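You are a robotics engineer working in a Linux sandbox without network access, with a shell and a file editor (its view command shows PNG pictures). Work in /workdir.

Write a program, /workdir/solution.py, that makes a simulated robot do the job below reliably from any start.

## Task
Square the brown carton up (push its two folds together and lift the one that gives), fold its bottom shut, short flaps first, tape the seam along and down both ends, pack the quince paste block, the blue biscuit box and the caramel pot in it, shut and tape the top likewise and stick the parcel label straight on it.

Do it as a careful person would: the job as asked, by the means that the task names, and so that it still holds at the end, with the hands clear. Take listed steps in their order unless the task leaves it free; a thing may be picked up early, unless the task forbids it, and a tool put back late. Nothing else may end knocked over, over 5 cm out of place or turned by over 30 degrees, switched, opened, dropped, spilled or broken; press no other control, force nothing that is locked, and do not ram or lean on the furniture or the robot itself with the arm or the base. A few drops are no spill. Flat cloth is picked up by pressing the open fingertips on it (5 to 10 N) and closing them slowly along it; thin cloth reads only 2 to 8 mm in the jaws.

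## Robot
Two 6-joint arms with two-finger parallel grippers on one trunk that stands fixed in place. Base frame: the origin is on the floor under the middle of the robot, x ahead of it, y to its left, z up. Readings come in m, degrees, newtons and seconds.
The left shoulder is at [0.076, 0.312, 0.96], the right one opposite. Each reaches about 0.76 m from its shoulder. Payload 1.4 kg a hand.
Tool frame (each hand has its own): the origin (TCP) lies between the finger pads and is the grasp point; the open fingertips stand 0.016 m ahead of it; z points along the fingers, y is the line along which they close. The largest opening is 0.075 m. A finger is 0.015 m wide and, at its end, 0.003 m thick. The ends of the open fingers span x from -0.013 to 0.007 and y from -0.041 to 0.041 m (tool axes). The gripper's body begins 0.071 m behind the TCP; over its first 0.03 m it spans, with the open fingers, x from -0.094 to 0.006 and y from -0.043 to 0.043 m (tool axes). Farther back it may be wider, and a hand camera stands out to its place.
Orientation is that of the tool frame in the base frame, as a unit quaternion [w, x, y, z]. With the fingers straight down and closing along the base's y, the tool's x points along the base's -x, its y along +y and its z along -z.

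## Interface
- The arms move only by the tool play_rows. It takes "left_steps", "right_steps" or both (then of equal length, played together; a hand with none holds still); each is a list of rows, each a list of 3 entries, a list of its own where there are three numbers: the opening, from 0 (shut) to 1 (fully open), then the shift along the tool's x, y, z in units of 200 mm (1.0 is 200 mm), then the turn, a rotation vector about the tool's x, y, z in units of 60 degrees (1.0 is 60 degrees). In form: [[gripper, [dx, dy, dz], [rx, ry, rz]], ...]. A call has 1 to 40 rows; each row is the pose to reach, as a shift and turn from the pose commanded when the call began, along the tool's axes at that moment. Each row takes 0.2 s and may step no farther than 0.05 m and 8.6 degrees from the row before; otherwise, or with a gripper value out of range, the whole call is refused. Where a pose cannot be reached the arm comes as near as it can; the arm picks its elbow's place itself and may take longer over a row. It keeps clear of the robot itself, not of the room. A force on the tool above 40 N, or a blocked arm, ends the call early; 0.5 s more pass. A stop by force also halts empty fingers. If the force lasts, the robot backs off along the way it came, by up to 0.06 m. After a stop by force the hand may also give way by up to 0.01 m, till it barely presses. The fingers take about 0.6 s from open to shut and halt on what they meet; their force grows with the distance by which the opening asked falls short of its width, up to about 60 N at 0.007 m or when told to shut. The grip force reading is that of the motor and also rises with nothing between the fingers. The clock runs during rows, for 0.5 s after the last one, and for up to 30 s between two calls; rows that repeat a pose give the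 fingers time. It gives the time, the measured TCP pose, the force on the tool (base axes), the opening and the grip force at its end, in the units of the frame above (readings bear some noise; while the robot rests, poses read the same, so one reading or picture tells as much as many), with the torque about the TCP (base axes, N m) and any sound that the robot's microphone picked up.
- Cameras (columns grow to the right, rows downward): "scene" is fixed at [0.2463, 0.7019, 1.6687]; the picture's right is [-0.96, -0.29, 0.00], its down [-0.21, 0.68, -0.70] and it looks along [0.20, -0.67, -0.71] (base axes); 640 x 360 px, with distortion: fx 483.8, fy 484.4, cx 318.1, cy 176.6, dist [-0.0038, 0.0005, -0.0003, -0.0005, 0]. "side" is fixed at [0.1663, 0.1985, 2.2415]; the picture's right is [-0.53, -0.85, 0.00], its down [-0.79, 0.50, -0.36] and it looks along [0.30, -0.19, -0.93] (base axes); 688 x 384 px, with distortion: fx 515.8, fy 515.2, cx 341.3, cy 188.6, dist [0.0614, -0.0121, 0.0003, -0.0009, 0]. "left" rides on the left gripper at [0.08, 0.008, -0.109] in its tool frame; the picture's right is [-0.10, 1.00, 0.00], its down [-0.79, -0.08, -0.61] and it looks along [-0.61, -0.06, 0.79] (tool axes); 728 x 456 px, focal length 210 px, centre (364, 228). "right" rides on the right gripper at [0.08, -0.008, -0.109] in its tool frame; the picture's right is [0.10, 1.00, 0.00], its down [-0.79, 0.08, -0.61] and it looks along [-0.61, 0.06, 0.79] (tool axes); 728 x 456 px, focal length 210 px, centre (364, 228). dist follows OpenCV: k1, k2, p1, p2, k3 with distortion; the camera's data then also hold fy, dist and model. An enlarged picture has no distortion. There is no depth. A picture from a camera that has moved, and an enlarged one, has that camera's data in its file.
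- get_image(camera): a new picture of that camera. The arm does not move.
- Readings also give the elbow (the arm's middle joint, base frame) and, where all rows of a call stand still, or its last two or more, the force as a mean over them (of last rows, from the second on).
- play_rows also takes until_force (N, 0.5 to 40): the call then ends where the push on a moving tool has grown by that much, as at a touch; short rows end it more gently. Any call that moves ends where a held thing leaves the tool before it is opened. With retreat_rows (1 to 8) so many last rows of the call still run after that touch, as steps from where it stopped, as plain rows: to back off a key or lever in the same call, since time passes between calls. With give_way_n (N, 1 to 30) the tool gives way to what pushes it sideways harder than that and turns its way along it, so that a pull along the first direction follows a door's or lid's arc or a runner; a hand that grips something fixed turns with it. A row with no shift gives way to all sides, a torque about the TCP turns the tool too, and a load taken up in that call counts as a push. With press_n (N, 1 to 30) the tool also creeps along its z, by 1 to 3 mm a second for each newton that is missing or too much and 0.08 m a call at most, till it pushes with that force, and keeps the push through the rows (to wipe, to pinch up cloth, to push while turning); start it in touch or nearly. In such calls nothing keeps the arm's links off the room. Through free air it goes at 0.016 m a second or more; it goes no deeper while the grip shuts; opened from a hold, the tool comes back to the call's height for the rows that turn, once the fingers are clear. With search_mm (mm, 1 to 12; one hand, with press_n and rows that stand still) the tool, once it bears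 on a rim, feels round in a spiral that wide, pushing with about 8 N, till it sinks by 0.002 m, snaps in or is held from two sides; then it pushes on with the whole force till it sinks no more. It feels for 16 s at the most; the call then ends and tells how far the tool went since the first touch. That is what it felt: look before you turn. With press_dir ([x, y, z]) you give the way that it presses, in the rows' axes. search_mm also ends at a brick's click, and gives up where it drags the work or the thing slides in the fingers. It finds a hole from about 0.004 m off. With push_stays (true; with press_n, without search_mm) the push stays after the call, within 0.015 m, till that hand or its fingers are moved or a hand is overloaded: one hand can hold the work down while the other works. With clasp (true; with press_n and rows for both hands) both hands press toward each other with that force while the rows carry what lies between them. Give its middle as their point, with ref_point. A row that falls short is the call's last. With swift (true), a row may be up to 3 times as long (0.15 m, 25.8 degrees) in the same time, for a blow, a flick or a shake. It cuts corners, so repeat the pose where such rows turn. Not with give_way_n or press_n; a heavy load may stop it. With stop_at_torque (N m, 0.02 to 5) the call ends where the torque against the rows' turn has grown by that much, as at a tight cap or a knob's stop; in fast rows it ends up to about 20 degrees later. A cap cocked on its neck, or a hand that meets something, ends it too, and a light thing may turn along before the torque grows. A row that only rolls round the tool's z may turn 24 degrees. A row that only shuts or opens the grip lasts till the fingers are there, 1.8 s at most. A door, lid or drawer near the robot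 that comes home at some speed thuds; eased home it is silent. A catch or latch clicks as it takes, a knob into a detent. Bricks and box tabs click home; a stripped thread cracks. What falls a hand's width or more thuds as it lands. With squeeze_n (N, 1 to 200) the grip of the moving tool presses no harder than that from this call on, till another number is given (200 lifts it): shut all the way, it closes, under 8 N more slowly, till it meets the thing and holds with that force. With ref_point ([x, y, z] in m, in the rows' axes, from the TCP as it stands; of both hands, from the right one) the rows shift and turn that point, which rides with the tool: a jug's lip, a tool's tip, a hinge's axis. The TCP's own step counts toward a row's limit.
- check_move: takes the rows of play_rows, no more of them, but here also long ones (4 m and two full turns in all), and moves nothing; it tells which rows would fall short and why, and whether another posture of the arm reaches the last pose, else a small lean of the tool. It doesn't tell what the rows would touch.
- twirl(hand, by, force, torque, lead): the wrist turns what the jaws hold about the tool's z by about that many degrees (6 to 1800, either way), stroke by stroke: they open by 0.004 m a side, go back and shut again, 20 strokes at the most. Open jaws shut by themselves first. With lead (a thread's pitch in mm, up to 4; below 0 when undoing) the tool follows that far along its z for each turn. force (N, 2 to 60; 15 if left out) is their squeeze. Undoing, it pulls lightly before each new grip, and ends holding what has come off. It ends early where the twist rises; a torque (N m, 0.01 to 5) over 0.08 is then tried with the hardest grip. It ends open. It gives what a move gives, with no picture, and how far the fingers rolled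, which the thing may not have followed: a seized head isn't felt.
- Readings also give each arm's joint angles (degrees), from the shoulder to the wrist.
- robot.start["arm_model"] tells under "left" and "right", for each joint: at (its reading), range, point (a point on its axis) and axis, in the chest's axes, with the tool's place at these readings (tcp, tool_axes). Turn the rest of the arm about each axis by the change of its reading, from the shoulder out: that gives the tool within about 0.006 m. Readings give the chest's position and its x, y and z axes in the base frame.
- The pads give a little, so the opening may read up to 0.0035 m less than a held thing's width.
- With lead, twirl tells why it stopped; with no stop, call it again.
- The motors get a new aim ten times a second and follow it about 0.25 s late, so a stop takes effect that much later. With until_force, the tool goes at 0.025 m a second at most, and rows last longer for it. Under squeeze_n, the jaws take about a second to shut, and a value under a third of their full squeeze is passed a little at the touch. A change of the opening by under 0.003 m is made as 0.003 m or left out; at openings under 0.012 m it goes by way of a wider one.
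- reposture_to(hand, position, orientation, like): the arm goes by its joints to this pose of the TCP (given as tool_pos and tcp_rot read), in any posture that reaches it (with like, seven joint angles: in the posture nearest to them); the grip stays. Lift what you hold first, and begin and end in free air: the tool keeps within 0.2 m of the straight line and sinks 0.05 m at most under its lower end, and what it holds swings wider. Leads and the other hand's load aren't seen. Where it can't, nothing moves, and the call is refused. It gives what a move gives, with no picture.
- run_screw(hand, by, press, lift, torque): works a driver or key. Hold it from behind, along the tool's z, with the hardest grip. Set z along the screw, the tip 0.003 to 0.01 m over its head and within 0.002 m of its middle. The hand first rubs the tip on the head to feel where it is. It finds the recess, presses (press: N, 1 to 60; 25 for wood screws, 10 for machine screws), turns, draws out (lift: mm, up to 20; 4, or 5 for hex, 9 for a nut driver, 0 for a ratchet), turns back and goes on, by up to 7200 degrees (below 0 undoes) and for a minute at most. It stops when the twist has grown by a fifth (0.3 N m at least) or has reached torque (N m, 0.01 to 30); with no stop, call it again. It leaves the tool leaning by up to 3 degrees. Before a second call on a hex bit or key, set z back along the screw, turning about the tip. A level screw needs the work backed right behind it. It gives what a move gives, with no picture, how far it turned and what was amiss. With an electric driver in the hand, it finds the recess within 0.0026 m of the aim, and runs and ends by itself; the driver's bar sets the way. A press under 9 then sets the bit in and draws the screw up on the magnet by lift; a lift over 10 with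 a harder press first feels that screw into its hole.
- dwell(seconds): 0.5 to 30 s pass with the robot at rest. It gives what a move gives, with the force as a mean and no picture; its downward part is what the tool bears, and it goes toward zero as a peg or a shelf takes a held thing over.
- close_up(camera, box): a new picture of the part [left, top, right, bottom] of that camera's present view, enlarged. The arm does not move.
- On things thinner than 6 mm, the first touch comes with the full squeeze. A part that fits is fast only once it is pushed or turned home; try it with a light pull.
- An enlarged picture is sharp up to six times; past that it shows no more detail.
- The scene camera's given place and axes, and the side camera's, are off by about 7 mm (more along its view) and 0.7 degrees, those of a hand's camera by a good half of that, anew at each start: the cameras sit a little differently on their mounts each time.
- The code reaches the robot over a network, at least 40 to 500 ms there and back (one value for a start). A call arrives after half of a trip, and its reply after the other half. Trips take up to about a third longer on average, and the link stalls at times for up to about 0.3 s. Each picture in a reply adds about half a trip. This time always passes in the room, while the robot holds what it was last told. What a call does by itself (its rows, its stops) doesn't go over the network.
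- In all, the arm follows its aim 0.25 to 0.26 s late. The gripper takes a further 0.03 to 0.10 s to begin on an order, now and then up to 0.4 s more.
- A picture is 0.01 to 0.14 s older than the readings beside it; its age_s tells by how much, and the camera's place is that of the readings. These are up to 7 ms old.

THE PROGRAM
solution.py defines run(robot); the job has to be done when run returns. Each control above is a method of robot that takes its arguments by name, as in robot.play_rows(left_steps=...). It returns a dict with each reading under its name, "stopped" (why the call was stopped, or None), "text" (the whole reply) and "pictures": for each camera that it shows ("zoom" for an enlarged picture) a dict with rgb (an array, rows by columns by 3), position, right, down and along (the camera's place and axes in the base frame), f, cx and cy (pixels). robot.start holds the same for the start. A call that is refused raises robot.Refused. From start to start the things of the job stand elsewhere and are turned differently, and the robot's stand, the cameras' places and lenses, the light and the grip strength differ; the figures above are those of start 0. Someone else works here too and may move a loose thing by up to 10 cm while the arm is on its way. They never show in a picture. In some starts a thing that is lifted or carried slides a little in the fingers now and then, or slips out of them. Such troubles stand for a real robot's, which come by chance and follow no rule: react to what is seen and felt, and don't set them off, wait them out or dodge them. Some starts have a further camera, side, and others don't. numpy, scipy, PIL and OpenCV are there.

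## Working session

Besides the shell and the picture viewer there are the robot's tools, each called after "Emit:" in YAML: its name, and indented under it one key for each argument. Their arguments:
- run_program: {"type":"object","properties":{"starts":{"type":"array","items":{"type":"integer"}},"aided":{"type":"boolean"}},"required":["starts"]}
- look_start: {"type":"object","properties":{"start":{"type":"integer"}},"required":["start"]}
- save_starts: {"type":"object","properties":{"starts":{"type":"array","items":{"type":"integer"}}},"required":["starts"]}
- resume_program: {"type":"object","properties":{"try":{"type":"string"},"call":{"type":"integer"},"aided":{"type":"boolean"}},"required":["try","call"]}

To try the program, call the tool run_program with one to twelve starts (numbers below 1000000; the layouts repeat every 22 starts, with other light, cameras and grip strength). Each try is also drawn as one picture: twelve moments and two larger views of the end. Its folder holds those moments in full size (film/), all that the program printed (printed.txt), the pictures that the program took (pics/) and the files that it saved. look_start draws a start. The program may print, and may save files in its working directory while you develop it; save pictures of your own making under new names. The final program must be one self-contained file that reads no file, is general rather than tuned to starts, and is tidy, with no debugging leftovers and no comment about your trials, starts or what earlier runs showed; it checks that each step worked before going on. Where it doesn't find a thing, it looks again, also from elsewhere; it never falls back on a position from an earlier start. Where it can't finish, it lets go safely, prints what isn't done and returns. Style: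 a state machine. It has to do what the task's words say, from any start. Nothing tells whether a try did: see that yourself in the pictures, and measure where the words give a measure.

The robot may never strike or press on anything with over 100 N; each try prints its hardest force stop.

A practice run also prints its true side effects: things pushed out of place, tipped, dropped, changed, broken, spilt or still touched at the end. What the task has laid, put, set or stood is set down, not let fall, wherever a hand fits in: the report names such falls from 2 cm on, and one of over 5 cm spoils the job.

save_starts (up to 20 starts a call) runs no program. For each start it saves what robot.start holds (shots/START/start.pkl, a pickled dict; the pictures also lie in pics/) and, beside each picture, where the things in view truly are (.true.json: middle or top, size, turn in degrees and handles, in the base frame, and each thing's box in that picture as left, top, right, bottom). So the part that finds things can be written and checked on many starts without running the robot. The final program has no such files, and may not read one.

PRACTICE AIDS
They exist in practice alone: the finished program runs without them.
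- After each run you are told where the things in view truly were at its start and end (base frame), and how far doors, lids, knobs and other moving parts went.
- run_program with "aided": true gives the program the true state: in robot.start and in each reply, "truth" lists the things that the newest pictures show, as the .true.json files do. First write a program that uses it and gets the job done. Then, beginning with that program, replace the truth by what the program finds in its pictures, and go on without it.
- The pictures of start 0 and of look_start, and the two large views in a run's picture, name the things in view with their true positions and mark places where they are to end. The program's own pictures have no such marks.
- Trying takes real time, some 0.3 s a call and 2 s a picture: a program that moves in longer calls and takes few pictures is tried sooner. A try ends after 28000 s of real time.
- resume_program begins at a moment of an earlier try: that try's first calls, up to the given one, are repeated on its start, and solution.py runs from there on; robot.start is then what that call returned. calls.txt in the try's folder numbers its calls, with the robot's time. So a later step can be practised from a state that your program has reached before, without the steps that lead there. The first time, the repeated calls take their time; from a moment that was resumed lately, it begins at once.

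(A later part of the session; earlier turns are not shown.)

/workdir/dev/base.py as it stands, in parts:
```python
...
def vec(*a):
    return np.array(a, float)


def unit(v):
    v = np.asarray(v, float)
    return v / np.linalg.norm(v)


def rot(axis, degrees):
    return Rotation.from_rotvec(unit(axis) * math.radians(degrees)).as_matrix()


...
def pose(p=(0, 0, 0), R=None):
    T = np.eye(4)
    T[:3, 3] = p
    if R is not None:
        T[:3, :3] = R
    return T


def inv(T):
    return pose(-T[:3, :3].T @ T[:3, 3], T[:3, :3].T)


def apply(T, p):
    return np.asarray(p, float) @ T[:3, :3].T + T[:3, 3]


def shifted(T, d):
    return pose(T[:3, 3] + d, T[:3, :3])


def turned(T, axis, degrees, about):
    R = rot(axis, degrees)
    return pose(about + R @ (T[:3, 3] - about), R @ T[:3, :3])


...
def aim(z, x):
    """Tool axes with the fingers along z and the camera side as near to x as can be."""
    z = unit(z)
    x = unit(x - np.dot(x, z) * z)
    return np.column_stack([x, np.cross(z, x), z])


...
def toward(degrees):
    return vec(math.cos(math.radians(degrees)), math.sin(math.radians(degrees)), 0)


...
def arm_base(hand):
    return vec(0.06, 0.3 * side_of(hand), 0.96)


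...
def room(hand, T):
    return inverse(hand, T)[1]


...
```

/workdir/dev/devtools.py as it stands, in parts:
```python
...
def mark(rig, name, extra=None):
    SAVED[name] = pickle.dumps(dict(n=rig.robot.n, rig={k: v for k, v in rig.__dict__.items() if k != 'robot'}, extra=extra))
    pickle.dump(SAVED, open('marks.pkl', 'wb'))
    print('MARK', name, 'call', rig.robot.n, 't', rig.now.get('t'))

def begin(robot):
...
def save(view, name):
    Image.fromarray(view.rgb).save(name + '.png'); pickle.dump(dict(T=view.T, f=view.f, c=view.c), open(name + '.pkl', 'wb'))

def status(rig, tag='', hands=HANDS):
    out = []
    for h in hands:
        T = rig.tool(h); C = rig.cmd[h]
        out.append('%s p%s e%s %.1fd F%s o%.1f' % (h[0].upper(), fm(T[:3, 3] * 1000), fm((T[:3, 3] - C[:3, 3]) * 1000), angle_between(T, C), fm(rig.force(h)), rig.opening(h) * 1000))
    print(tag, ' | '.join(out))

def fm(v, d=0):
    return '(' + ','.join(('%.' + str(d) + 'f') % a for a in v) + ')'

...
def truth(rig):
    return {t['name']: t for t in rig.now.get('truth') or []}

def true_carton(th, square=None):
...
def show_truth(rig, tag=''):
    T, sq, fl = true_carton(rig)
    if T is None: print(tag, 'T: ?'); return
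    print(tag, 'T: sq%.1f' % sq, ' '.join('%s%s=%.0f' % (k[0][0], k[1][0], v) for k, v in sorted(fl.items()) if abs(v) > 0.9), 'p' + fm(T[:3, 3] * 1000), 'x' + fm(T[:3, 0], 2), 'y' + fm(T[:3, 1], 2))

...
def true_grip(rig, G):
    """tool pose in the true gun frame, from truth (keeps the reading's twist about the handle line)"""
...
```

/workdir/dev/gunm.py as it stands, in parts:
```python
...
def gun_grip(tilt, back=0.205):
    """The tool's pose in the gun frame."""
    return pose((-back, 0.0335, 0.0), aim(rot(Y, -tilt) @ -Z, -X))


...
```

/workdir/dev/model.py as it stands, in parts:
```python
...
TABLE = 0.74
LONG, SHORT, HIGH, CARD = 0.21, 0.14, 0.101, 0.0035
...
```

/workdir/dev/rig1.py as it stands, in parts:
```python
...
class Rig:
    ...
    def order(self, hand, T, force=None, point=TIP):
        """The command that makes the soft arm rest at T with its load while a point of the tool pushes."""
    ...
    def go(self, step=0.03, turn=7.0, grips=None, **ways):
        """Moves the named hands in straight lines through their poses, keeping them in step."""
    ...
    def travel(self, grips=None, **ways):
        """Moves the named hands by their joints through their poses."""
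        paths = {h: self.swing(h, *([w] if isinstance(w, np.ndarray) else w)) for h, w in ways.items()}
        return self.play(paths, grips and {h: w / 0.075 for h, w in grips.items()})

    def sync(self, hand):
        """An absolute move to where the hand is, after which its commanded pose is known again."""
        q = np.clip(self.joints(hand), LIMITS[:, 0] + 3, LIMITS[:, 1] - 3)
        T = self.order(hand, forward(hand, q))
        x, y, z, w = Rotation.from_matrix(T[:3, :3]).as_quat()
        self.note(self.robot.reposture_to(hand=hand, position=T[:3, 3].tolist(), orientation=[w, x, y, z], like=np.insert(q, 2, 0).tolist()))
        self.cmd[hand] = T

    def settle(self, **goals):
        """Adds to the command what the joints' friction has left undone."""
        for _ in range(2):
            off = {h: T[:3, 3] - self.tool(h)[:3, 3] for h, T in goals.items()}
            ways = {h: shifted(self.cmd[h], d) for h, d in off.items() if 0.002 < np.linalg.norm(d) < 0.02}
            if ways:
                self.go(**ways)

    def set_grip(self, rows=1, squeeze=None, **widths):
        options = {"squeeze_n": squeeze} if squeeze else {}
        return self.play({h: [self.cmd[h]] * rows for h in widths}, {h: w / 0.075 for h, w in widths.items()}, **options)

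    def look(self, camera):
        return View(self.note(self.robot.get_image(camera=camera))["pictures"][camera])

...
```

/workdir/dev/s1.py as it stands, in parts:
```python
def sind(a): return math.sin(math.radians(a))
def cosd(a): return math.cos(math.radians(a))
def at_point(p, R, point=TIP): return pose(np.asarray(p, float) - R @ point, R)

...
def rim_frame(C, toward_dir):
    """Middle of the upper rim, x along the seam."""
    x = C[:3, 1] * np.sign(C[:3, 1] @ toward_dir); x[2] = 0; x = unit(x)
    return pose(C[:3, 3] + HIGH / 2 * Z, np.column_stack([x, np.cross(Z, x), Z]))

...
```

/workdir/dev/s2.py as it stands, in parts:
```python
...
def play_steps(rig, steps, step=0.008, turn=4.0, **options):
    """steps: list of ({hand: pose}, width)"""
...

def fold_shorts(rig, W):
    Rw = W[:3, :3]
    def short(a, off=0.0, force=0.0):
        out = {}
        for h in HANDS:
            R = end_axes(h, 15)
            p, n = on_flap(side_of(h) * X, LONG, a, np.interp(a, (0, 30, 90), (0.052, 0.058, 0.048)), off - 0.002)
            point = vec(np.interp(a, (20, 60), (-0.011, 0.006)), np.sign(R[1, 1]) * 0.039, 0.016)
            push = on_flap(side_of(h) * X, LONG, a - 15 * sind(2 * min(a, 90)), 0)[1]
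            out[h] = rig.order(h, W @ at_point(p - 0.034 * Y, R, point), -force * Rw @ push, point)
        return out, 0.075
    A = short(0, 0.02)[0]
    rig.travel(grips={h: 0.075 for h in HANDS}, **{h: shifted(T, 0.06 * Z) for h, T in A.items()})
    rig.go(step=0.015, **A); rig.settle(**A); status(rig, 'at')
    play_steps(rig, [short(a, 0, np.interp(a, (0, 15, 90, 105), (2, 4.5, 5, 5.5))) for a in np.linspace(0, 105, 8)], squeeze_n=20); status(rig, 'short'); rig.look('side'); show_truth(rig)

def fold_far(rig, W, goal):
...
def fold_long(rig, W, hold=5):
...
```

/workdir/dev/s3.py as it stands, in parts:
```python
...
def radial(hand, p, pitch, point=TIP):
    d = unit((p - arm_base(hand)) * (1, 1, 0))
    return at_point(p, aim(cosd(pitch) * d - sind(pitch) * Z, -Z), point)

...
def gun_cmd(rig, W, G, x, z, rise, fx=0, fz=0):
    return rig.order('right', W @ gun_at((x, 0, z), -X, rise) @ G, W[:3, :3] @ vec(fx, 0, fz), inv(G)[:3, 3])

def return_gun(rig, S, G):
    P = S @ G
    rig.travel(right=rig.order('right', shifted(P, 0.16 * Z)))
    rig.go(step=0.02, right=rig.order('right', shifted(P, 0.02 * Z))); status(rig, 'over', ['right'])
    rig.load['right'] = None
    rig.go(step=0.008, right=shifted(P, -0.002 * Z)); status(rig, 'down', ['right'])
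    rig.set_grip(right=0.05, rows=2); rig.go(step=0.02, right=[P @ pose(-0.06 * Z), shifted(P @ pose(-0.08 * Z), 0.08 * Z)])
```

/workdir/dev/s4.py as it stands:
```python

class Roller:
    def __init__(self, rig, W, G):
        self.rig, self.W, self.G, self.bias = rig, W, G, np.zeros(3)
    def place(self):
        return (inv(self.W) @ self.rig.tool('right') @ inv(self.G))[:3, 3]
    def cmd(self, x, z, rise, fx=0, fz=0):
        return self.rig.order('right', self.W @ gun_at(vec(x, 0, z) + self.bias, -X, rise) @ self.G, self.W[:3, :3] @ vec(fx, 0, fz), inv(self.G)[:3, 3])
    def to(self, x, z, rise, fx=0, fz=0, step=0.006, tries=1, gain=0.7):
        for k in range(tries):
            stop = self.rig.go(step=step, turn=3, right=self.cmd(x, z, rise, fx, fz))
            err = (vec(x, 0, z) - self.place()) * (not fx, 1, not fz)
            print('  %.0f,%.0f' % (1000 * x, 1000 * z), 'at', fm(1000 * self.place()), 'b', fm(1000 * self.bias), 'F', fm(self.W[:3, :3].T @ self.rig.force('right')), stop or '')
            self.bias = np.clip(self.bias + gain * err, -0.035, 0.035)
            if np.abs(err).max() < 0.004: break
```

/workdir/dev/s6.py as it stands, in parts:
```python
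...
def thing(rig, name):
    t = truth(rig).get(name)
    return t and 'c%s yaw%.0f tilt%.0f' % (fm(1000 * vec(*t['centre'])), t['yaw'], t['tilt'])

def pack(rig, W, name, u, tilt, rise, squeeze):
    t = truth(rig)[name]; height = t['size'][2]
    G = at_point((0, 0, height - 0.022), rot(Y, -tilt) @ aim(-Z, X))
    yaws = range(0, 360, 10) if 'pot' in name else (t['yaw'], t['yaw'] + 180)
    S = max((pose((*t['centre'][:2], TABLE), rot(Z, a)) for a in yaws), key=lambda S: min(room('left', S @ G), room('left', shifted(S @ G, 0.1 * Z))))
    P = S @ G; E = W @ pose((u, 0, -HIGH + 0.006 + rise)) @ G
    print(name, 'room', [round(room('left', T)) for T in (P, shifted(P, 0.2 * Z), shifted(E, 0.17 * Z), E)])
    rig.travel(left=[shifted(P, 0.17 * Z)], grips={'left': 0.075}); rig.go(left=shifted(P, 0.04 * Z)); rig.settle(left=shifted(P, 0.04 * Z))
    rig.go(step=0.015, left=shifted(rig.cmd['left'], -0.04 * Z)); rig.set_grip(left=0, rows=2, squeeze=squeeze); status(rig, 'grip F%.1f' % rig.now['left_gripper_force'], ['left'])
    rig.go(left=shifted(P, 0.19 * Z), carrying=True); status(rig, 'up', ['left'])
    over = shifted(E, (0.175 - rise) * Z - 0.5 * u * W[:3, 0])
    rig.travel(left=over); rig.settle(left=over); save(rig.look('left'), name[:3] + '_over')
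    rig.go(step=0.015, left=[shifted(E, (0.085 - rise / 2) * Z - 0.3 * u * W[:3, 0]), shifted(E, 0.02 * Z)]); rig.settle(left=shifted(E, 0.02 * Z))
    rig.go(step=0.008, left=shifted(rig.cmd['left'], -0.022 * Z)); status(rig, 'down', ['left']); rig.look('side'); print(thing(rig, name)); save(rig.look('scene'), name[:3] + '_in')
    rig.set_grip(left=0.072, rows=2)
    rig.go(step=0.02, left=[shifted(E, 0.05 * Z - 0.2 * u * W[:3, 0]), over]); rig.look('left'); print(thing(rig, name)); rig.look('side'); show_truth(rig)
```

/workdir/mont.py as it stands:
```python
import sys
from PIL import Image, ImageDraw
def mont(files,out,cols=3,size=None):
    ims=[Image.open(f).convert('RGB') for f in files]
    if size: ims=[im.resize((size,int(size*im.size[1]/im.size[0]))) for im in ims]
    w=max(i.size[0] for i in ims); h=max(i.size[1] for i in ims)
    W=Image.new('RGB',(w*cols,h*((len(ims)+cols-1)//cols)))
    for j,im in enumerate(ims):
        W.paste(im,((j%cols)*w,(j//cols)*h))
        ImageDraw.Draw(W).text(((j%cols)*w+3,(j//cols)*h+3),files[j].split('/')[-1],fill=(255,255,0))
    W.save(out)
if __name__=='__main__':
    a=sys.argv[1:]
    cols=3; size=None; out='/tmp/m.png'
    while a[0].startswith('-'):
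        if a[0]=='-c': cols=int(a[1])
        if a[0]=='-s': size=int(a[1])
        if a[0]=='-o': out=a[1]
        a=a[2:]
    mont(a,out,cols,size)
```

View /tmp/m.png

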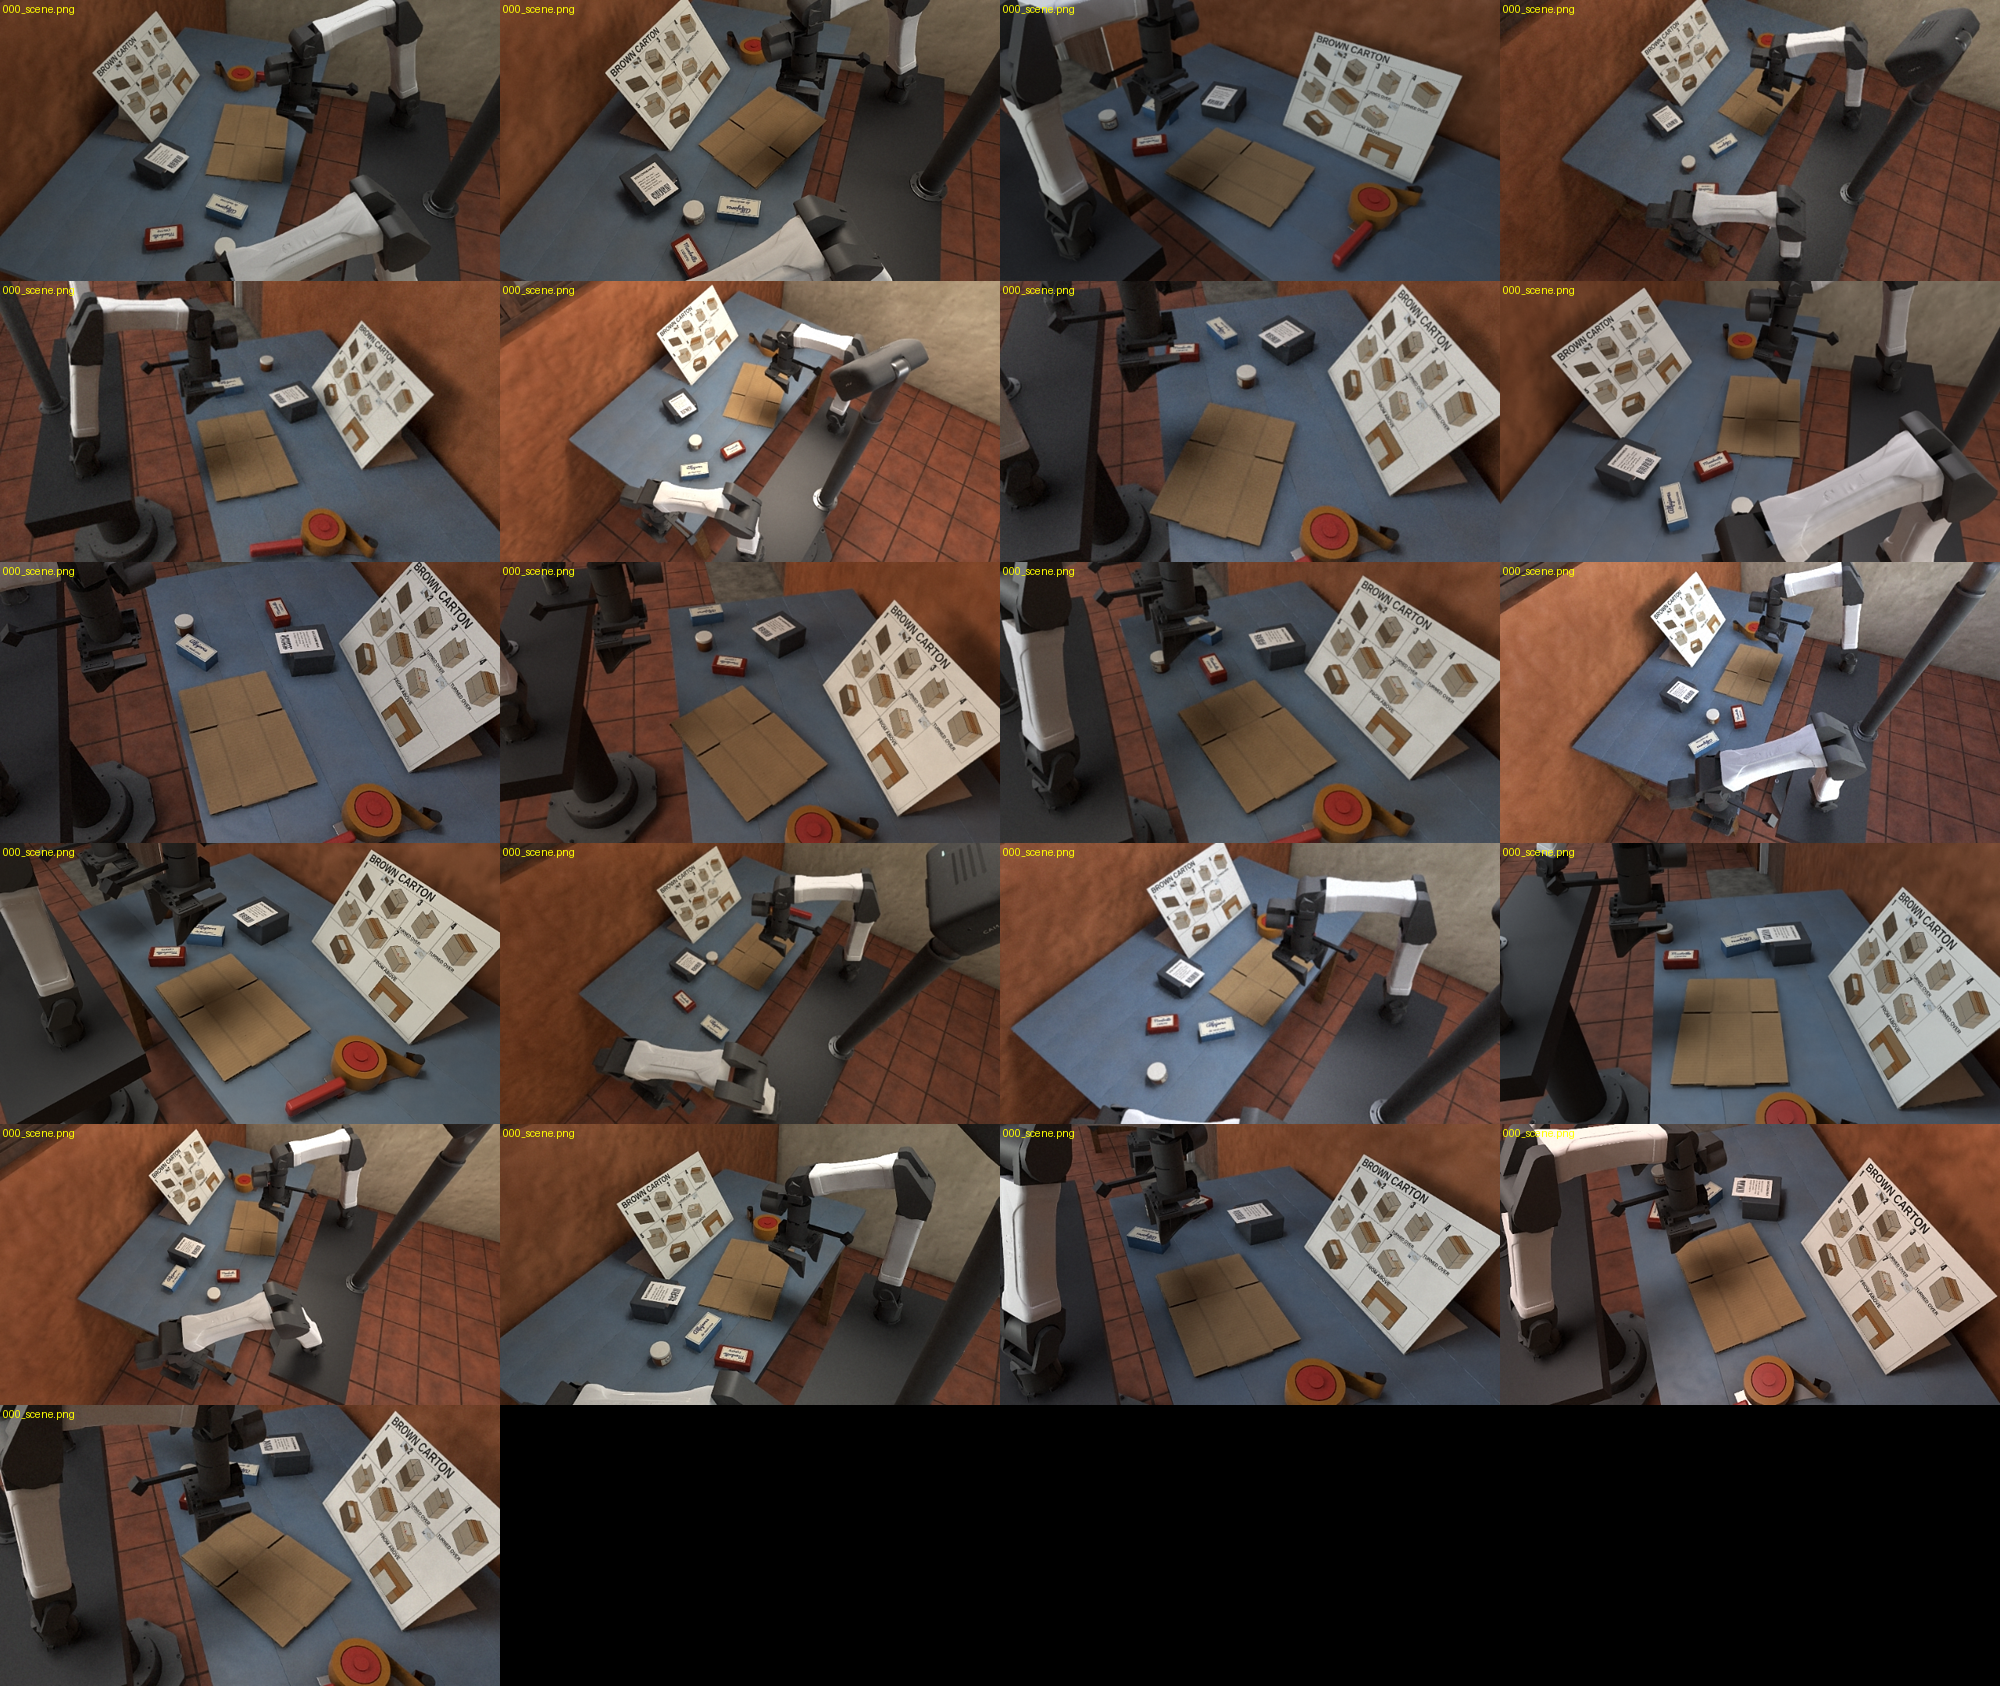

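```bash
cd /workdir/dev && python - <<'E'
s=open('s6.py').read()
s=s[:s.index('def pack(')]+'''def eased(hand, T, margin=4):
    d = unit((T[:3, 3] - arm_base(hand)) * (1, 1, 0))
    for extra in range(0, 60, 2):
        S = turned(T, np.cross(d, Z), extra, T[:3, 3])
        if room(hand, S) >= margin: return S
    return T

def pack(rig, W, name, u, tilt, rise, squeeze):
    t = truth(rig)[name]; height = t['size'][2]
    G = at_point((0, 0, height - 0.024), rot(Y, -tilt) @ aim(-Z, X))
    yaws = range(0, 360, 10) if 'pot' in name else (t['yaw'], t['yaw'] + 180)
    picks = [(pose((*t['centre'][:2], TABLE), rot(Z, a)) @ G, a) for a in yaws]
    P = max(picks, key=lambda b: min(room('left', b[0]), room('left', shifted(b[0], 0.05 * Z))))[0]
    E = W @ pose((u, 0, -HIGH + 0.006 + rise)) @ G
    def up(T, dz, du=0): return eased('left', shifted(T, dz * Z - du * u * W[:3, 0]))
    print(name, 'room', [round(room('left', T)) for T in (P, E)])
    rig.travel(left=[up(P, 0.17)], grips={'left': 0.075}); rig.go(left=up(P, 0.04)); rig.settle(left=up(P, 0.04))
    rig.go(step=0.015, left=shifted(P, rig.cmd['left'][:3, 3] - up(P, 0.04)[:3, 3])); rig.set_grip(left=0, rows=2, squeeze=squeeze); status(rig, 'grip F%.1f' % rig.now['left_gripper_force'], ['left'])
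    assert not rig.go(left=[up(P, 0.05), up(P, 0.2)], carrying=True); status(rig, 'up', ['left'])
    over = up(E, 0.185 - rise, 0.5)
    rig.travel(left=over); rig.settle(left=over); save(rig.look('left'), name[:3] + '_over'); status(rig, 'over', ['left'])
    rig.go(step=0.015, left=[up(E, 0.12 - rise, 0.4), up(E, 0.075 - rise, 0.3), up(E, 0.02)]); rig.settle(left=up(E, 0.02))
    rig.go(step=0.008, left=shifted(rig.cmd['left'], -0.022 * Z)); status(rig, 'down', ['left']); rig.look('side'); print(thing(rig, name)); save(rig.look('scene'), name[:3] + '_in')
    rig.set_grip(left=0.072, rows=2)
    rig.go(step=0.02, left=[up(E, 0.05, 0.2), up(E, 0.12 - rise, 0.4), over]); rig.look('left'); print(thing(rig, name)); rig.look('side'); show_truth(rig)
'''
open('s6.py','w').write(s)
E
cat > e29.py <<'E'
#parts base.py cam.py model.py gunm.py rig1.py s1.py s2.py s3.py s4.py s5.py s6.py
def run(robot):
    rig,_=begin(robot)
    rig.sync('left'); rig.look('side'); C=true_carton(rig)[0]; W=rim_frame(C,Y)
    keep=[dict(name='quince paste block',centre=[.361,.182,.758],yaw=-178,size=[.1,.052,.036]),dict(name='blue biscuit box',centre=[.61,.275,.761],yaw=-114,size=[.11,.05,.042])]
    # restage the biscuit box with a tilted grasp
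    G=at_point((0,0,0.018),rot(Y,-0)@aim(-Z,X))
    best=max(((room('left',pose((.61,.275,TABLE),rot(Z,a))@at_point((0,0,0.018),rot(Y,t)@aim(-Z,X))),a,t) for a in (-114,66) for t in (-35,35)))
    print(best); G=at_point((0,0,0.018),rot(Y,best[2])@aim(-Z,X)); P=pose((.61,.275,TABLE),rot(Z,best[1]))@G
    rig.travel(left=[eased('left',shifted(P,0.17*Z))],grips={'left':0.075}); rig.go(left=eased('left',shifted(P,0.04*Z))); rig.go(step=0.015,left=P); rig.settle(left=P)
    rig.set_grip(left=0,rows=2,squeeze=12); Q=pose((.46,.33,TABLE),rot(Z,best[1]))@G
    assert not rig.go(left=[eased('left',shifted(P,0.02*Z)),shifted(Q,0.03*Z),Q],carrying=True); rig.set_grip(left=0.075,rows=2); rig.go(left=shifted(Q,0.1*Z))
    keep[1]['centre']=[.46,.33,.761]; rig.look('left'); print(thing(rig,'blue biscuit box'))
    rig.now['truth']=keep
    pack(rig,W,'blue biscuit box',0.035,0,0,12); mark(rig,'biscuit')
    rig.now['truth']=keep
    pack(rig,W,'quince paste block',0.035,0,0.042,12); mark(rig,'packed')
    save(rig.look('scene'),'end')
E
python mk.py e29.py 42 pot
```

```text
try 042_start13 call 215
```

Emit:
resume_program:
  try: "042_start13"
  call: 215
  aided: true

```text
start 13: the program ran to its end; ended at 471 s after 50 calls; force stops 0; side effects: none; picture: runs/043_start13/film.png
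truly, at the start (base frame, m): brown carton middle [0.475, -0.08, 0.742], turned -90.0 degrees; quince paste block middle [0.361, 0.182, 0.758], turned -178.0 degrees; brown carton inside top [0.43, -0.08, 0.813], turned -90.0 degrees; blue biscuit box middle [0.61, 0.275, 0.761], turned -114.0 degrees; caramel pot middle [0.45, 0.358, 0.764], turned 125.0 degrees; parcel label middle [0.665, 0.11, 0.815], turned -90.0 degrees; brown carton front bottom flap middle [0.389, -0.08, 0.742], turned to 0.0 degrees (shut 90.0, open 0.0); brown carton left bottom flap middle [0.393, -0.045, 0.748], turned to 0.0 degrees (shut 90.0, open 0.0); brown carton back bottom flap middle [0.389, -0.22, 0.751], turned to 0.0 degrees (shut 90.0, open 0.0); brown carton right bottom flap middle [0.393, -0.255, 0.744], turned to -0.0 degrees (shut 90.0, open 0.0); brown carton left wall middle [0.475, -0.045, 0.748], turned to 2.0 degrees (shut 90.0, open 0.0); brown carton back wall middle [0.475, -0.22, 0.751], turned to 178.0 degrees (shut 90.0, open 0.0); brown carton right wall middle [0.475, -0.255, 0.744], turned to 2.0 degrees (shut 90.0, open 0.0); brown carton left top flap middle [0.557, -0.045, 0.748], turned to 0.0 degrees (shut 90.0, open 0.0); brown carton front top flap middle [0.561, -0.08, 0.742], turned to 0.0 degrees (shut 90.0, open 0.0); brown carton back top flap middle [0.561, -0.22, 0.751], turned to 0.0 degrees (shut 90.0, open 0.0)
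truly, at the end (base frame, m): brown carton middle [0.365, -0.05, 0.792], turned 87.0 degrees; quince paste block middle [0.439, -0.028, 0.807], turned 93.0 degrees; blue biscuit box middle [0.437, -0.019, 0.768], turned 93.0 degrees; caramel pot middle [0.431, -0.13, 0.771], turned -15.0 degrees; parcel label middle [0.665, 0.11, 0.815], turned -90.0 degrees; brown carton front top flap middle [0.364, -0.05, 0.879], turned to -1.5 degrees (shut 90.0, open 0.0); brown carton back top flap middle [0.509, -0.064, 0.879], turned to -1.4 degrees (shut 90.0, open 0.0); brown carton right top flap middle [0.444, 0.069, 0.869], turned to -32.7 degrees (shut 90.0, open 0.0); brown carton left top flap middle [0.428, -0.184, 0.868], turned to -35.3 degrees (shut 90.0, open 0.0); brown carton back wall middle [0.508, -0.064, 0.792], turned to 87.5 degrees (shut 90.0, open 0.0); brown carton right wall middle [0.442, 0.05, 0.792], turned to 92.5 degrees (shut 90.0, open 0.0); brown carton left wall middle [0.43, -0.164, 0.792], turned to 92.5 degrees (shut 90.0, open 0.0); brown carton front bottom flap middle [0.4, -0.052, 0.742], turned to 90.1 degrees (shut 90.0, open 0.0); brown carton back bottom flap middle [0.472, -0.062, 0.742], turned to 90.1 degrees (shut 90.0, open 0.0); brown carton right bottom flap middle [0.438, 0.014, 0.746], turned to 89.8 degrees (shut 90.0, open 0.0); brown carton left bottom flap middle [0.434, -0.128, 0.746], turned to 89.8 degrees (shut 90.0, open 0.0)
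truly, parts that move: brown carton front bottom flap turns from 90 (shut) to 0 (open) degrees: 0 at the start, 0 to 90.2 on the way, 90.1 at the end; brown carton left bottom flap turns from 90 (shut) to 0 (open) degrees: 0 at the start, 0 to 89.9 on the way, 89.8 at the end; brown carton back bottom flap turns from 90 (shut) to 0 (open) degrees: 0 at the start, 0 to 90.2 on the way, 90.1 at the end; brown carton right bottom flap turns from 90 (shut) to 0 (open) degrees: -0 at the start, -0 to 89.9 on the way, 89.8 at the end; brown carton left wall turns from 90 (shut) to 0 (open) degrees: 2 at the start, 2 to 92.5 on the way, 92.5 at the end; brown carton back wall turns from 90 (shut) to 0 (open) degrees: 178 at the start, 87.5 to 178 on the way, 87.5 at the end; brown carton right wall turns from 90 (shut) to 0 (open) degrees: 2 at the start, 2 to 92.5 on the way, 92.5 at the end; brown carton left top flap turns from 90 (shut) to 0 (open) degrees: 0 at the start, -71.7 to 0 on the way, -35.3 at the end
(19.833348663912545, 66, -35)
c(451,324,761) yaw-115 tilt0
blue biscuit box room [43, 12]
grip F11.2 L p(457,331,771) e(-1,0,1) 0.1d F(-2,-0,-0) o49.3
up L p(461,332,969) e(1,2,-5) 0.7d F(4,2,1) o49.3
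over L p(434,-37,957) e(-2,1,-12) 1.8d F(4,-4,0) o49.3
down L p(435,-25,786) e(1,-1,5) 0.5d F(1,-3,0) o49.0
c(437,-19,770) yaw92 tilt4
c(437,-18,768) yaw92 tilt0
 T: sq92.5 bb=90 bt=-1 fb=90 lt=-35 rb=90 rt=-33 p(436,-54,792) x(-0.00,-0.00,1.00) y(-0.06,-1.00,-0.00)
MARK biscuit call 244 t 441.2
quince paste block room [53, 4]
grip F8.9 L p(360,183,770) e(-0,1,1) 0.4d F(-0,-0,0) o52.6
up L p(363,183,960) e(2,1,-8) 1.2d F(-1,1,-5) o52.6
over L p(433,-41,962) e(-6,1,-9) 1.7d F(-2,2,-2) o52.3
down L p(436,-19,825) e(-1,3,2) 0.5d F(2,-1,2) o52.0
c(439,-26,808) yaw93 tilt3
c(439,-28,807) yaw93 tilt4
 T: sq92.5 bb=90 bt=-1 fb=90 ft=-2 lb=90 lt=-35 rb=90 rt=-33 p(436,-54,792) x(0.00,0.00,1.00) y(-0.05,-1.00,0.00)
MARK packed call 264 t 470.3
```

```bash
cd /workdir && R=$(ls -d runs/* | tail -1); python mont.py -c 3 -s 640 $(ls $R/blu_over.png $R/blu_in.png $R/qui_over.png $R/qui_in.png $R/end.png 2>/dev/null) runs/042_start13/car_in.png
```

```text
(no output)
```

View /tmp/m.png

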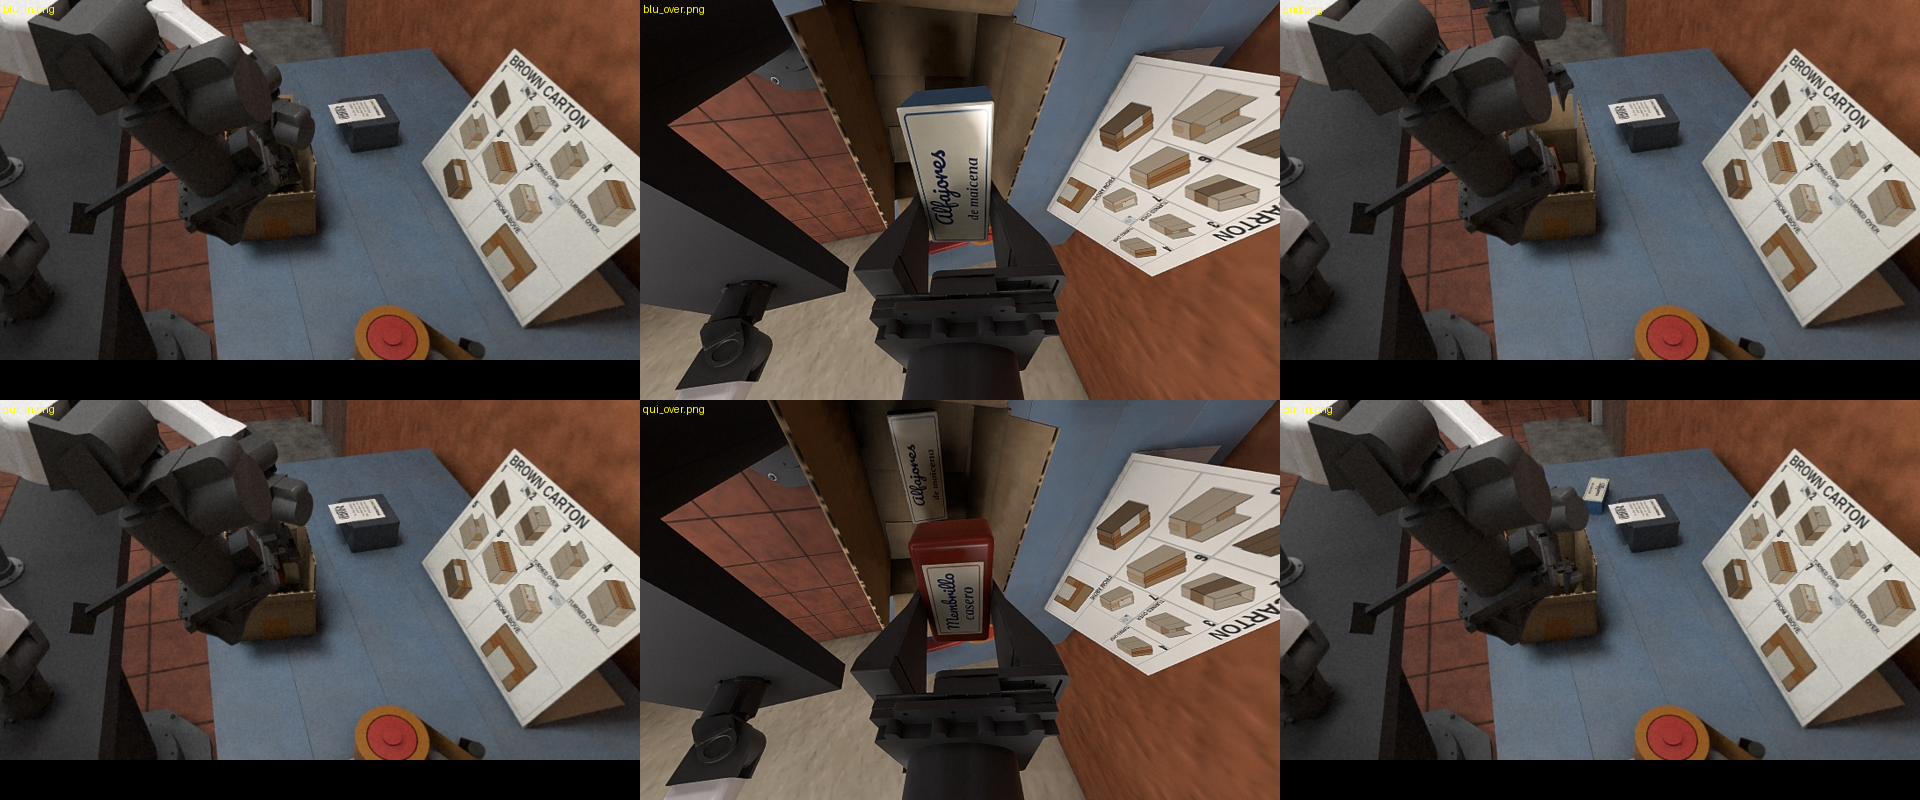

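```bash
cd /workdir/dev
grep -n "fold_\|carry" e1[5-8].py | head -20
python - <<'E'
s=open('s2.py').read()
s=s.replace("def fold_shorts(rig, W):","def fold_shorts(rig, W, a0=0):").replace("A = short(0, 0.02)[0]","A = short(a0, 0.02)[0]")
s=s.replace("play_steps(rig, [short(a, 0, np.interp(a, (0, 15, 90, 105), (2, 4.5, 5, 5.5))) for a in np.linspace(0, 105, 8)]","play_steps(rig, [short(a, 0, np.interp(a, (a0, a0 + 15, 90, 105), (2, 4.5, 5, 5.5))) for a in np.linspace(a0, 105, 10)]")
open('s2.py','w').write(s)
E
cat > s7.py <<'E'

def tape(rig, S):
    C, sq, fl = true_carton(rig); W = rim_frame(C, X)
    rig.travel(left=pose((0.35, 0.1, 1.05), aim(-Z + 0.5 * X, -X)), right=pose((0.4, -0.42, 1.03), aim(-Z + 0.5 * X, -X)))
    G = gun_grip(28, 0.2); P = S @ G
    rig.travel(right=[shifted(P @ pose(-0.08 * Z), 0.08 * Z), P @ pose(-0.06 * Z)], grips={'right': 0.055})
    rig.go(step=0.015, right=P); rig.settle(right=P)
    rig.set_grip(right=0, rows=2, squeeze=200)
    rig.load['right'] = (4.5 * Z, apply(inv(G), (-0.115, 0.05, 0)))
    rig.go(step=0.02, right=[rig.order('right', shifted(P, dz * Z)) for dz in (0.03, 0.2)], carrying=True)
    rig.travel(right=shifted(gun_cmd(rig, W, G, 0.12, 0.02, 50), -0.15 * W[:3, 1]))
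    corner = vec(0.006, 0, 0.016)
    def at(z, force=0): return rig.order('left', radial('left', apply(W, (-0.04, 0, z)), 52, corner), -force * Z, corner)
    rig.travel(left=[shifted(at(0.06), 0.05 * Z), at(0.06)], grips={'left': 0.066}); rig.settle(left=at(0.06))
    play_steps(rig, [({'left': at(z, f)}, w) for z, f, w in ((0.036, 0, 0.066), (0.03, 6, 0.066), (0.02, 11, 0.062), (0.008, 15, 0.056), (0.001, 18, 0.05))])
    rig.look('side'); show_truth(rig, 'held')
    C, sq, fl = true_carton(rig); W = rim_frame(C, X)
    assert min(fl['front', 'top'], fl['back', 'top']) > 85
    rig.go(step=0.02, right=[gun_cmd(rig, W, G, 0.15, 0.03, 64), gun_cmd(rig, W, G, 0.14, -0.035, 80)])
    rig.look('side'); G = true_grip(rig, G); print(fm(true_grip.x * 1000)); mark(rig, 'down', (W, G))
    r = Roller(rig, W, G)
    def an(x, y, z, hd, pitch, force=0): return rig.order('left', W @ at_point((x, y, z), aim(cosd(pitch) * toward(hd) - sind(pitch) * Z, -Z), corner), -force * Z, corner)
    r.to(0.13, -0.042, 80, tries=3)
    r.to(0.1205, -0.042, 80, -9); r.to(0.1205, -0.022, 80, -9); r.to(0.1205, -0.006, 80, -8)
    r.to(0.1205, -0.004, 80, -1, step=0.012); r.to(0.122, 0.022, 78, tries=2); r.to(0.102, 0.022, 76, tries=3)
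    r.to(0.100, 0.014, 76, 0, -11)
    for x in (0.08, 0.06, 0.045): r.to(x, 0.014, 76, 0, -11)
    rig.go(step=0.015, left=[an(-0.05, 0.005, 0.002, -33, 48, 2), an(-0.052, 0.008, 0.03, -33, 45), an(-0.09, 0.08, 0.04, -45, 32)])
    rig.go(step=0.015, left=[an(0.0, 0.06, 0.03, -55, 32), an(0.0, 0.058, 0.002, -55, 32), an(0.0, 0.058, 0.002, -55, 32, 16)], grips={'left': 0})
    for x in (0.02, -0.01, -0.04, -0.07, -0.095): r.to(x, 0.014, np.interp(x, (-0.09, 0.04), (45, 76)), 0, -11)
    r.bias = vec(-0.003, 0.002, -0.006)
    r.to(-0.1, 0.018, 45, step=0.012); r.to(-0.127, 0.016, 45); r.to(-0.125, -0.012, 45, tries=2)
    r.to(-0.1205, -0.012, 45, 2); r.to(-0.1205, -0.012, 45, 3.5); r.to(-0.1205, -0.032, 45, 3.5); r.to(-0.1205, -0.052, 45, 3.5)
    for a in (52, 60): r.to(-0.1205, -0.052, a, 3.5)
    rig.go(step=0.02, right=[r.cmd(-0.15, -0.04, 55), eased('right', r.cmd(-0.14, 0.03, 45))], left=[an(0, 0.058, 0.002, -55, 32), an(0, 0.06, 0.03, -55, 32), an(-0.05, 0.14, 0.05, -55, 32)])
    rig.go(right=eased('right', shifted(r.cmd(-0.0, 0.04, 45), -0.15 * W[:3, 1])))
    rig.sync('right')
    return_gun(rig, S, G)
    rig.travel(left=pose((0.35, 0.1, 1.05), aim(-Z + 0.5 * X, -X)), right=pose((0.4, -0.42, 1.03), aim(-Z + 0.5 * X, -X)))
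    rig.look('side'); show_truth(rig)
E
cat > e30.py <<'E'
#parts base.py cam.py model.py gunm.py rig1.py s1.py s2.py s3.py s4.py s5.py s6.py s7.py
def run(robot):
    rig,_=begin(robot)
    rig.travel(left=pose((0.35,0.2,1.05),aim(-Z+0.5*X,-X)))
    rig.look('side'); C=true_carton(rig)[0]; W=rim_frame(C,Y)
    fold_shorts(rig,W,-35); mark(rig,'short')
    goal=pose((0.46,-0.2,W[2,3]),rot(Z,-12))
    fold_far(rig,W,goal); mark(rig,'carried')
    C=true_carton(rig)[0]; W=rim_frame(C,X)
    fold_long(rig,W); mark(rig,'long')
    save(rig.look('scene'),'end')
E
python mk.py e30.py 43 packed
```

```text
e15.py:7:    fold_three(rig,W); mark(rig,'three')
e15.py:10:    carry_by_flap(rig,W,pose((0.46,-0.2,W[2,3]),rot(Z,-12))); mark(rig,'carried')
e15.py:12:    fold_last(rig,W); mark(rig,'long')
e16.py:5:    fold_far(rig,W,pose((0.46,-0.2,W[2,3]),rot(Z,-12))); mark(rig,'carried')
e16.py:8:    fold_long(rig,W); mark(rig,'long')
e17.py:5:    fold_short(rig,W); mark(rig,'short')
e17.py:8:    carry_by_flap(rig,W,pose((0.46,-0.2,W[2,3]),rot(Z,-12)),-1); mark(rig,'carried')
e17.py:10:    fold_long(rig,W); mark(rig,'long')
try 043_start13 call 264
```

Emit:
resume_program:
  try: "043_start13"
  call: 264
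  aided: true

```text
start 13: the program ran to its end; ended at 554 s after 42 calls; force stops 0; side effects: none; picture: runs/044_start13/film.png
truly, at the start (base frame, m): brown carton middle [0.475, -0.08, 0.742], turned -90.0 degrees; quince paste block middle [0.361, 0.182, 0.758], turned -178.0 degrees; brown carton inside top [0.43, -0.08, 0.813], turned -90.0 degrees; blue biscuit box middle [0.61, 0.275, 0.761], turned -114.0 degrees; caramel pot middle [0.45, 0.358, 0.764], turned 125.0 degrees; parcel label middle [0.665, 0.11, 0.815], turned -90.0 degrees; brown carton front bottom flap middle [0.389, -0.08, 0.742], turned to 0.0 degrees (shut 90.0, open 0.0); brown carton left bottom flap middle [0.393, -0.045, 0.748], turned to 0.0 degrees (shut 90.0, open 0.0); brown carton back bottom flap middle [0.389, -0.22, 0.751], turned to 0.0 degrees (shut 90.0, open 0.0); brown carton right bottom flap middle [0.393, -0.255, 0.744], turned to -0.0 degrees (shut 90.0, open 0.0); brown carton left wall middle [0.475, -0.045, 0.748], turned to 2.0 degrees (shut 90.0, open 0.0); brown carton back wall middle [0.475, -0.22, 0.751], turned to 178.0 degrees (shut 90.0, open 0.0); brown carton right wall middle [0.475, -0.255, 0.744], turned to 2.0 degrees (shut 90.0, open 0.0); brown carton left top flap middle [0.557, -0.045, 0.748], turned to 0.0 degrees (shut 90.0, open 0.0); brown carton front top flap middle [0.561, -0.08, 0.742], turned to 0.0 degrees (shut 90.0, open 0.0); brown carton back top flap middle [0.561, -0.22, 0.751], turned to 0.0 degrees (shut 90.0, open 0.0)
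truly, at the end (base frame, m): brown carton middle [0.48, -0.169, 0.792], turned -31.0 degrees; quince paste block middle [0.465, -0.244, 0.806], turned -23.0 degrees; blue biscuit box middle [0.474, -0.248, 0.768], turned -24.0 degrees; caramel pot middle [0.379, -0.192, 0.771], turned -131.0 degrees; parcel label middle [0.665, 0.11, 0.815], turned -90.0 degrees; brown carton front top flap middle [0.48, -0.169, 0.879], turned to 1.4 degrees (shut 90.0, open 0.0); brown carton back top flap middle [0.409, -0.281, 0.877], turned to 17.4 degrees (shut 90.0, open 0.0); brown carton right top flap middle [0.505, -0.265, 0.849], turned to 74.0 degrees (shut 90.0, open 0.0); brown carton left top flap middle [0.38, -0.194, 0.842], turned to 86.2 degrees (shut 90.0, open 0.0); brown carton back wall middle [0.403, -0.29, 0.792], turned to 88.1 degrees (shut 90.0, open 0.0); brown carton right wall middle [0.534, -0.284, 0.792], turned to 91.9 degrees (shut 90.0, open 0.0); brown carton left wall middle [0.35, -0.175, 0.792], turned to 91.9 degrees (shut 90.0, open 0.0); brown carton front bottom flap middle [0.462, -0.199, 0.742], turned to 90.0 degrees (shut 90.0, open 0.0); brown carton back bottom flap middle [0.421, -0.259, 0.742], turned to 90.0 degrees (shut 90.0, open 0.0); brown carton left bottom flap middle [0.38, -0.194, 0.745], turned to 89.7 degrees (shut 90.0, open 0.0); red tape gun middle [0.521, -0.448, 0.769], turned 7.0 degrees
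truly, parts that move: brown carton front bottom flap turns from 90 (shut) to 0 (open) degrees: 0 at the start, 0 to 90.2 on the way, 90 at the end; brown carton left bottom flap turns from 90 (shut) to 0 (open) degrees: 0 at the start, 0 to 89.8 on the way, 89.7 at the end; brown carton back bottom flap turns from 90 (shut) to 0 (open) degrees: 0 at the start, 0 to 90.1 on the way, 90 at the end; brown carton right bottom flap turns from 90 (shut) to 0 (open) degrees: -0 at the start, -0 to 89.8 on the way, 89.7 at the end; brown carton left wall turns from 90 (shut) to 0 (open) degrees: 2 at the start, 2 to 92.5 on the way, 91.9 at the end; brown carton back wall turns from 90 (shut) to 0 (open) degrees: 178 at the start, 87.5 to 178 on the way, 88.1 at the end; brown carton right wall turns from 90 (shut) to 0 (open) degrees: 2 at the start, 2 to 92.5 on the way, 91.9 at the end; brown carton left top flap turns from 90 (shut) to 0 (open) degrees: 0 at the start, -35.3 to 108 on the way, 86.2 at the end
at L p(519,116,879) e(2,-0,1) 0.5d F(-0,1,2) o75.0 | R p(498,-231,875) e(1,-3,-1) 0.2d F(0,-1,-1) o74.7
short L p(508,17,847) e(9,-14,30) 5.5d F(-4,1,4) o74.9 | R p(502,-134,847) e(10,9,23) 4.7d F(0,0,5) o74.6
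 T: sq92.5 bb=90 bt=-1 ft=-2 lb=90 lt=108 rb=90 rt=100 p(436,-54,792) x(0.00,-0.00,1.00) y(-0.05,-1.00,0.00)
MARK short call 272 t 487.9
lean L p(502,16,848) e(20,-10,37) 8.2d F(-3,0,6) o24.2 | R p(493,-130,852) e(18,6,33) 7.7d F(0,-0,7) o21.4
 T: sq92.5 bb=90 bt=37 ft=-2 lb=90 lt=97 rb=90 rt=87 p(436,-54,792) x(0.00,-0.00,1.00) y(-0.05,-1.00,-0.00)
pinch L p(486,18,854) e(-2,4,-10) 2.6d F(1,1,0) o3.0 | R p(480,-128,860) e(-2,-1,-3) 0.7d F(-0,-0,-1) o2.9
 T: sq92.5 bb=90 bt=44 ft=-2 lb=90 lt=88 rb=90 rt=84 p(423,-52,795) x(-0.03,0.00,1.00) y(-0.04,-1.00,0.00)
left off L p(478,115,964) e(-2,-0,-4) 0.4d F(-0,-1,-1) o20.2 | R p(480,-128,860) e(-1,-1,-4) 0.9d F(2,-0,-0) o3.0
 T: sq92.5 bb=90 bt=43 fb=90 ft=-2 lb=90 lt=88 rb=90 rt=83 p(424,-52,794) x(-0.03,0.00,1.00) y(-0.05,-1.00,-0.00)
carried L p(350,201,1001) e(0,1,1) 0.3d F(-1,0,-1) o20.2 | R p(381,-231,863) e(4,12,-7) 4.3d F(3,4,-4) o2.9
 T: sq92.5 bb=90 bt=40 fb=90 ft=-2 lb=90 lt=88 rb=90 rt=83 p(466,-186,794) x(0.00,0.02,1.00) y(-0.99,0.16,-0.00)
MARK carried call 285 t 512.2
45 L p(479,-139,908) e(26,19,23) 4.0d F(-6,12,5) o0.5 | R p(370,-254,863) e(-6,-12,-8) 2.3d F(0,-5,-4) o3.0
 T: sq92.0 bb=90 bt=44 fb=90 ft=9 lb=90 lt=88 rt=84 p(459,-223,794) x(0.01,0.03,1.00) y(-0.96,0.26,-0.00)
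92 L p(476,-132,842) e(31,-18,67) 10.6d F(-2,6,12) o1.0 | R p(370,-256,865) e(-7,-13,-6) 2.7d F(0,-3,-1) o2.9
 T: sq91.8 bb=90 bt=44 fb=90 ft=2 lb=90 lt=88 rt=84 p(457,-226,795) x(0.01,0.04,1.00) y(-0.96,0.27,-0.00)
right off L p(449,-117,786) e(4,-4,11) 1.7d F(-2,2,0) o0.6 | R p(312,-200,949) e(0,-2,-1) 0.3d F(1,1,-1) o19.8
 T: sq91.8 bb=90 bt=22 fb=90 ft=1 lb=90 lt=87 rb=90 rt=78 p(444,-222,792) x(-0.00,-0.00,1.00) y(-0.87,0.49,-0.00)
both L p(449,-117,786) e(4,-4,11) 1.7d F(-1,1,1) o0.6 | R p(472,-214,886) e(20,22,70) 12.2d F(-0,3,19) o0.0
 T: sq91.9 bb=90 bt=23 fb=90 ft=1 lb=90 lt=87 rt=78 p(444,-222,792) x(-0.00,-0.00,1.00) y(-0.87,0.49,-0.00)
free T: sq91.9 bb=90 bt=17 fb=90 ft=1 lt=86 rb=90 rt=74 p(444,-231,792) x(0.00,-0.00,1.00) y(-0.86,0.51,0.00)
MARK long call 305 t 552.9
```

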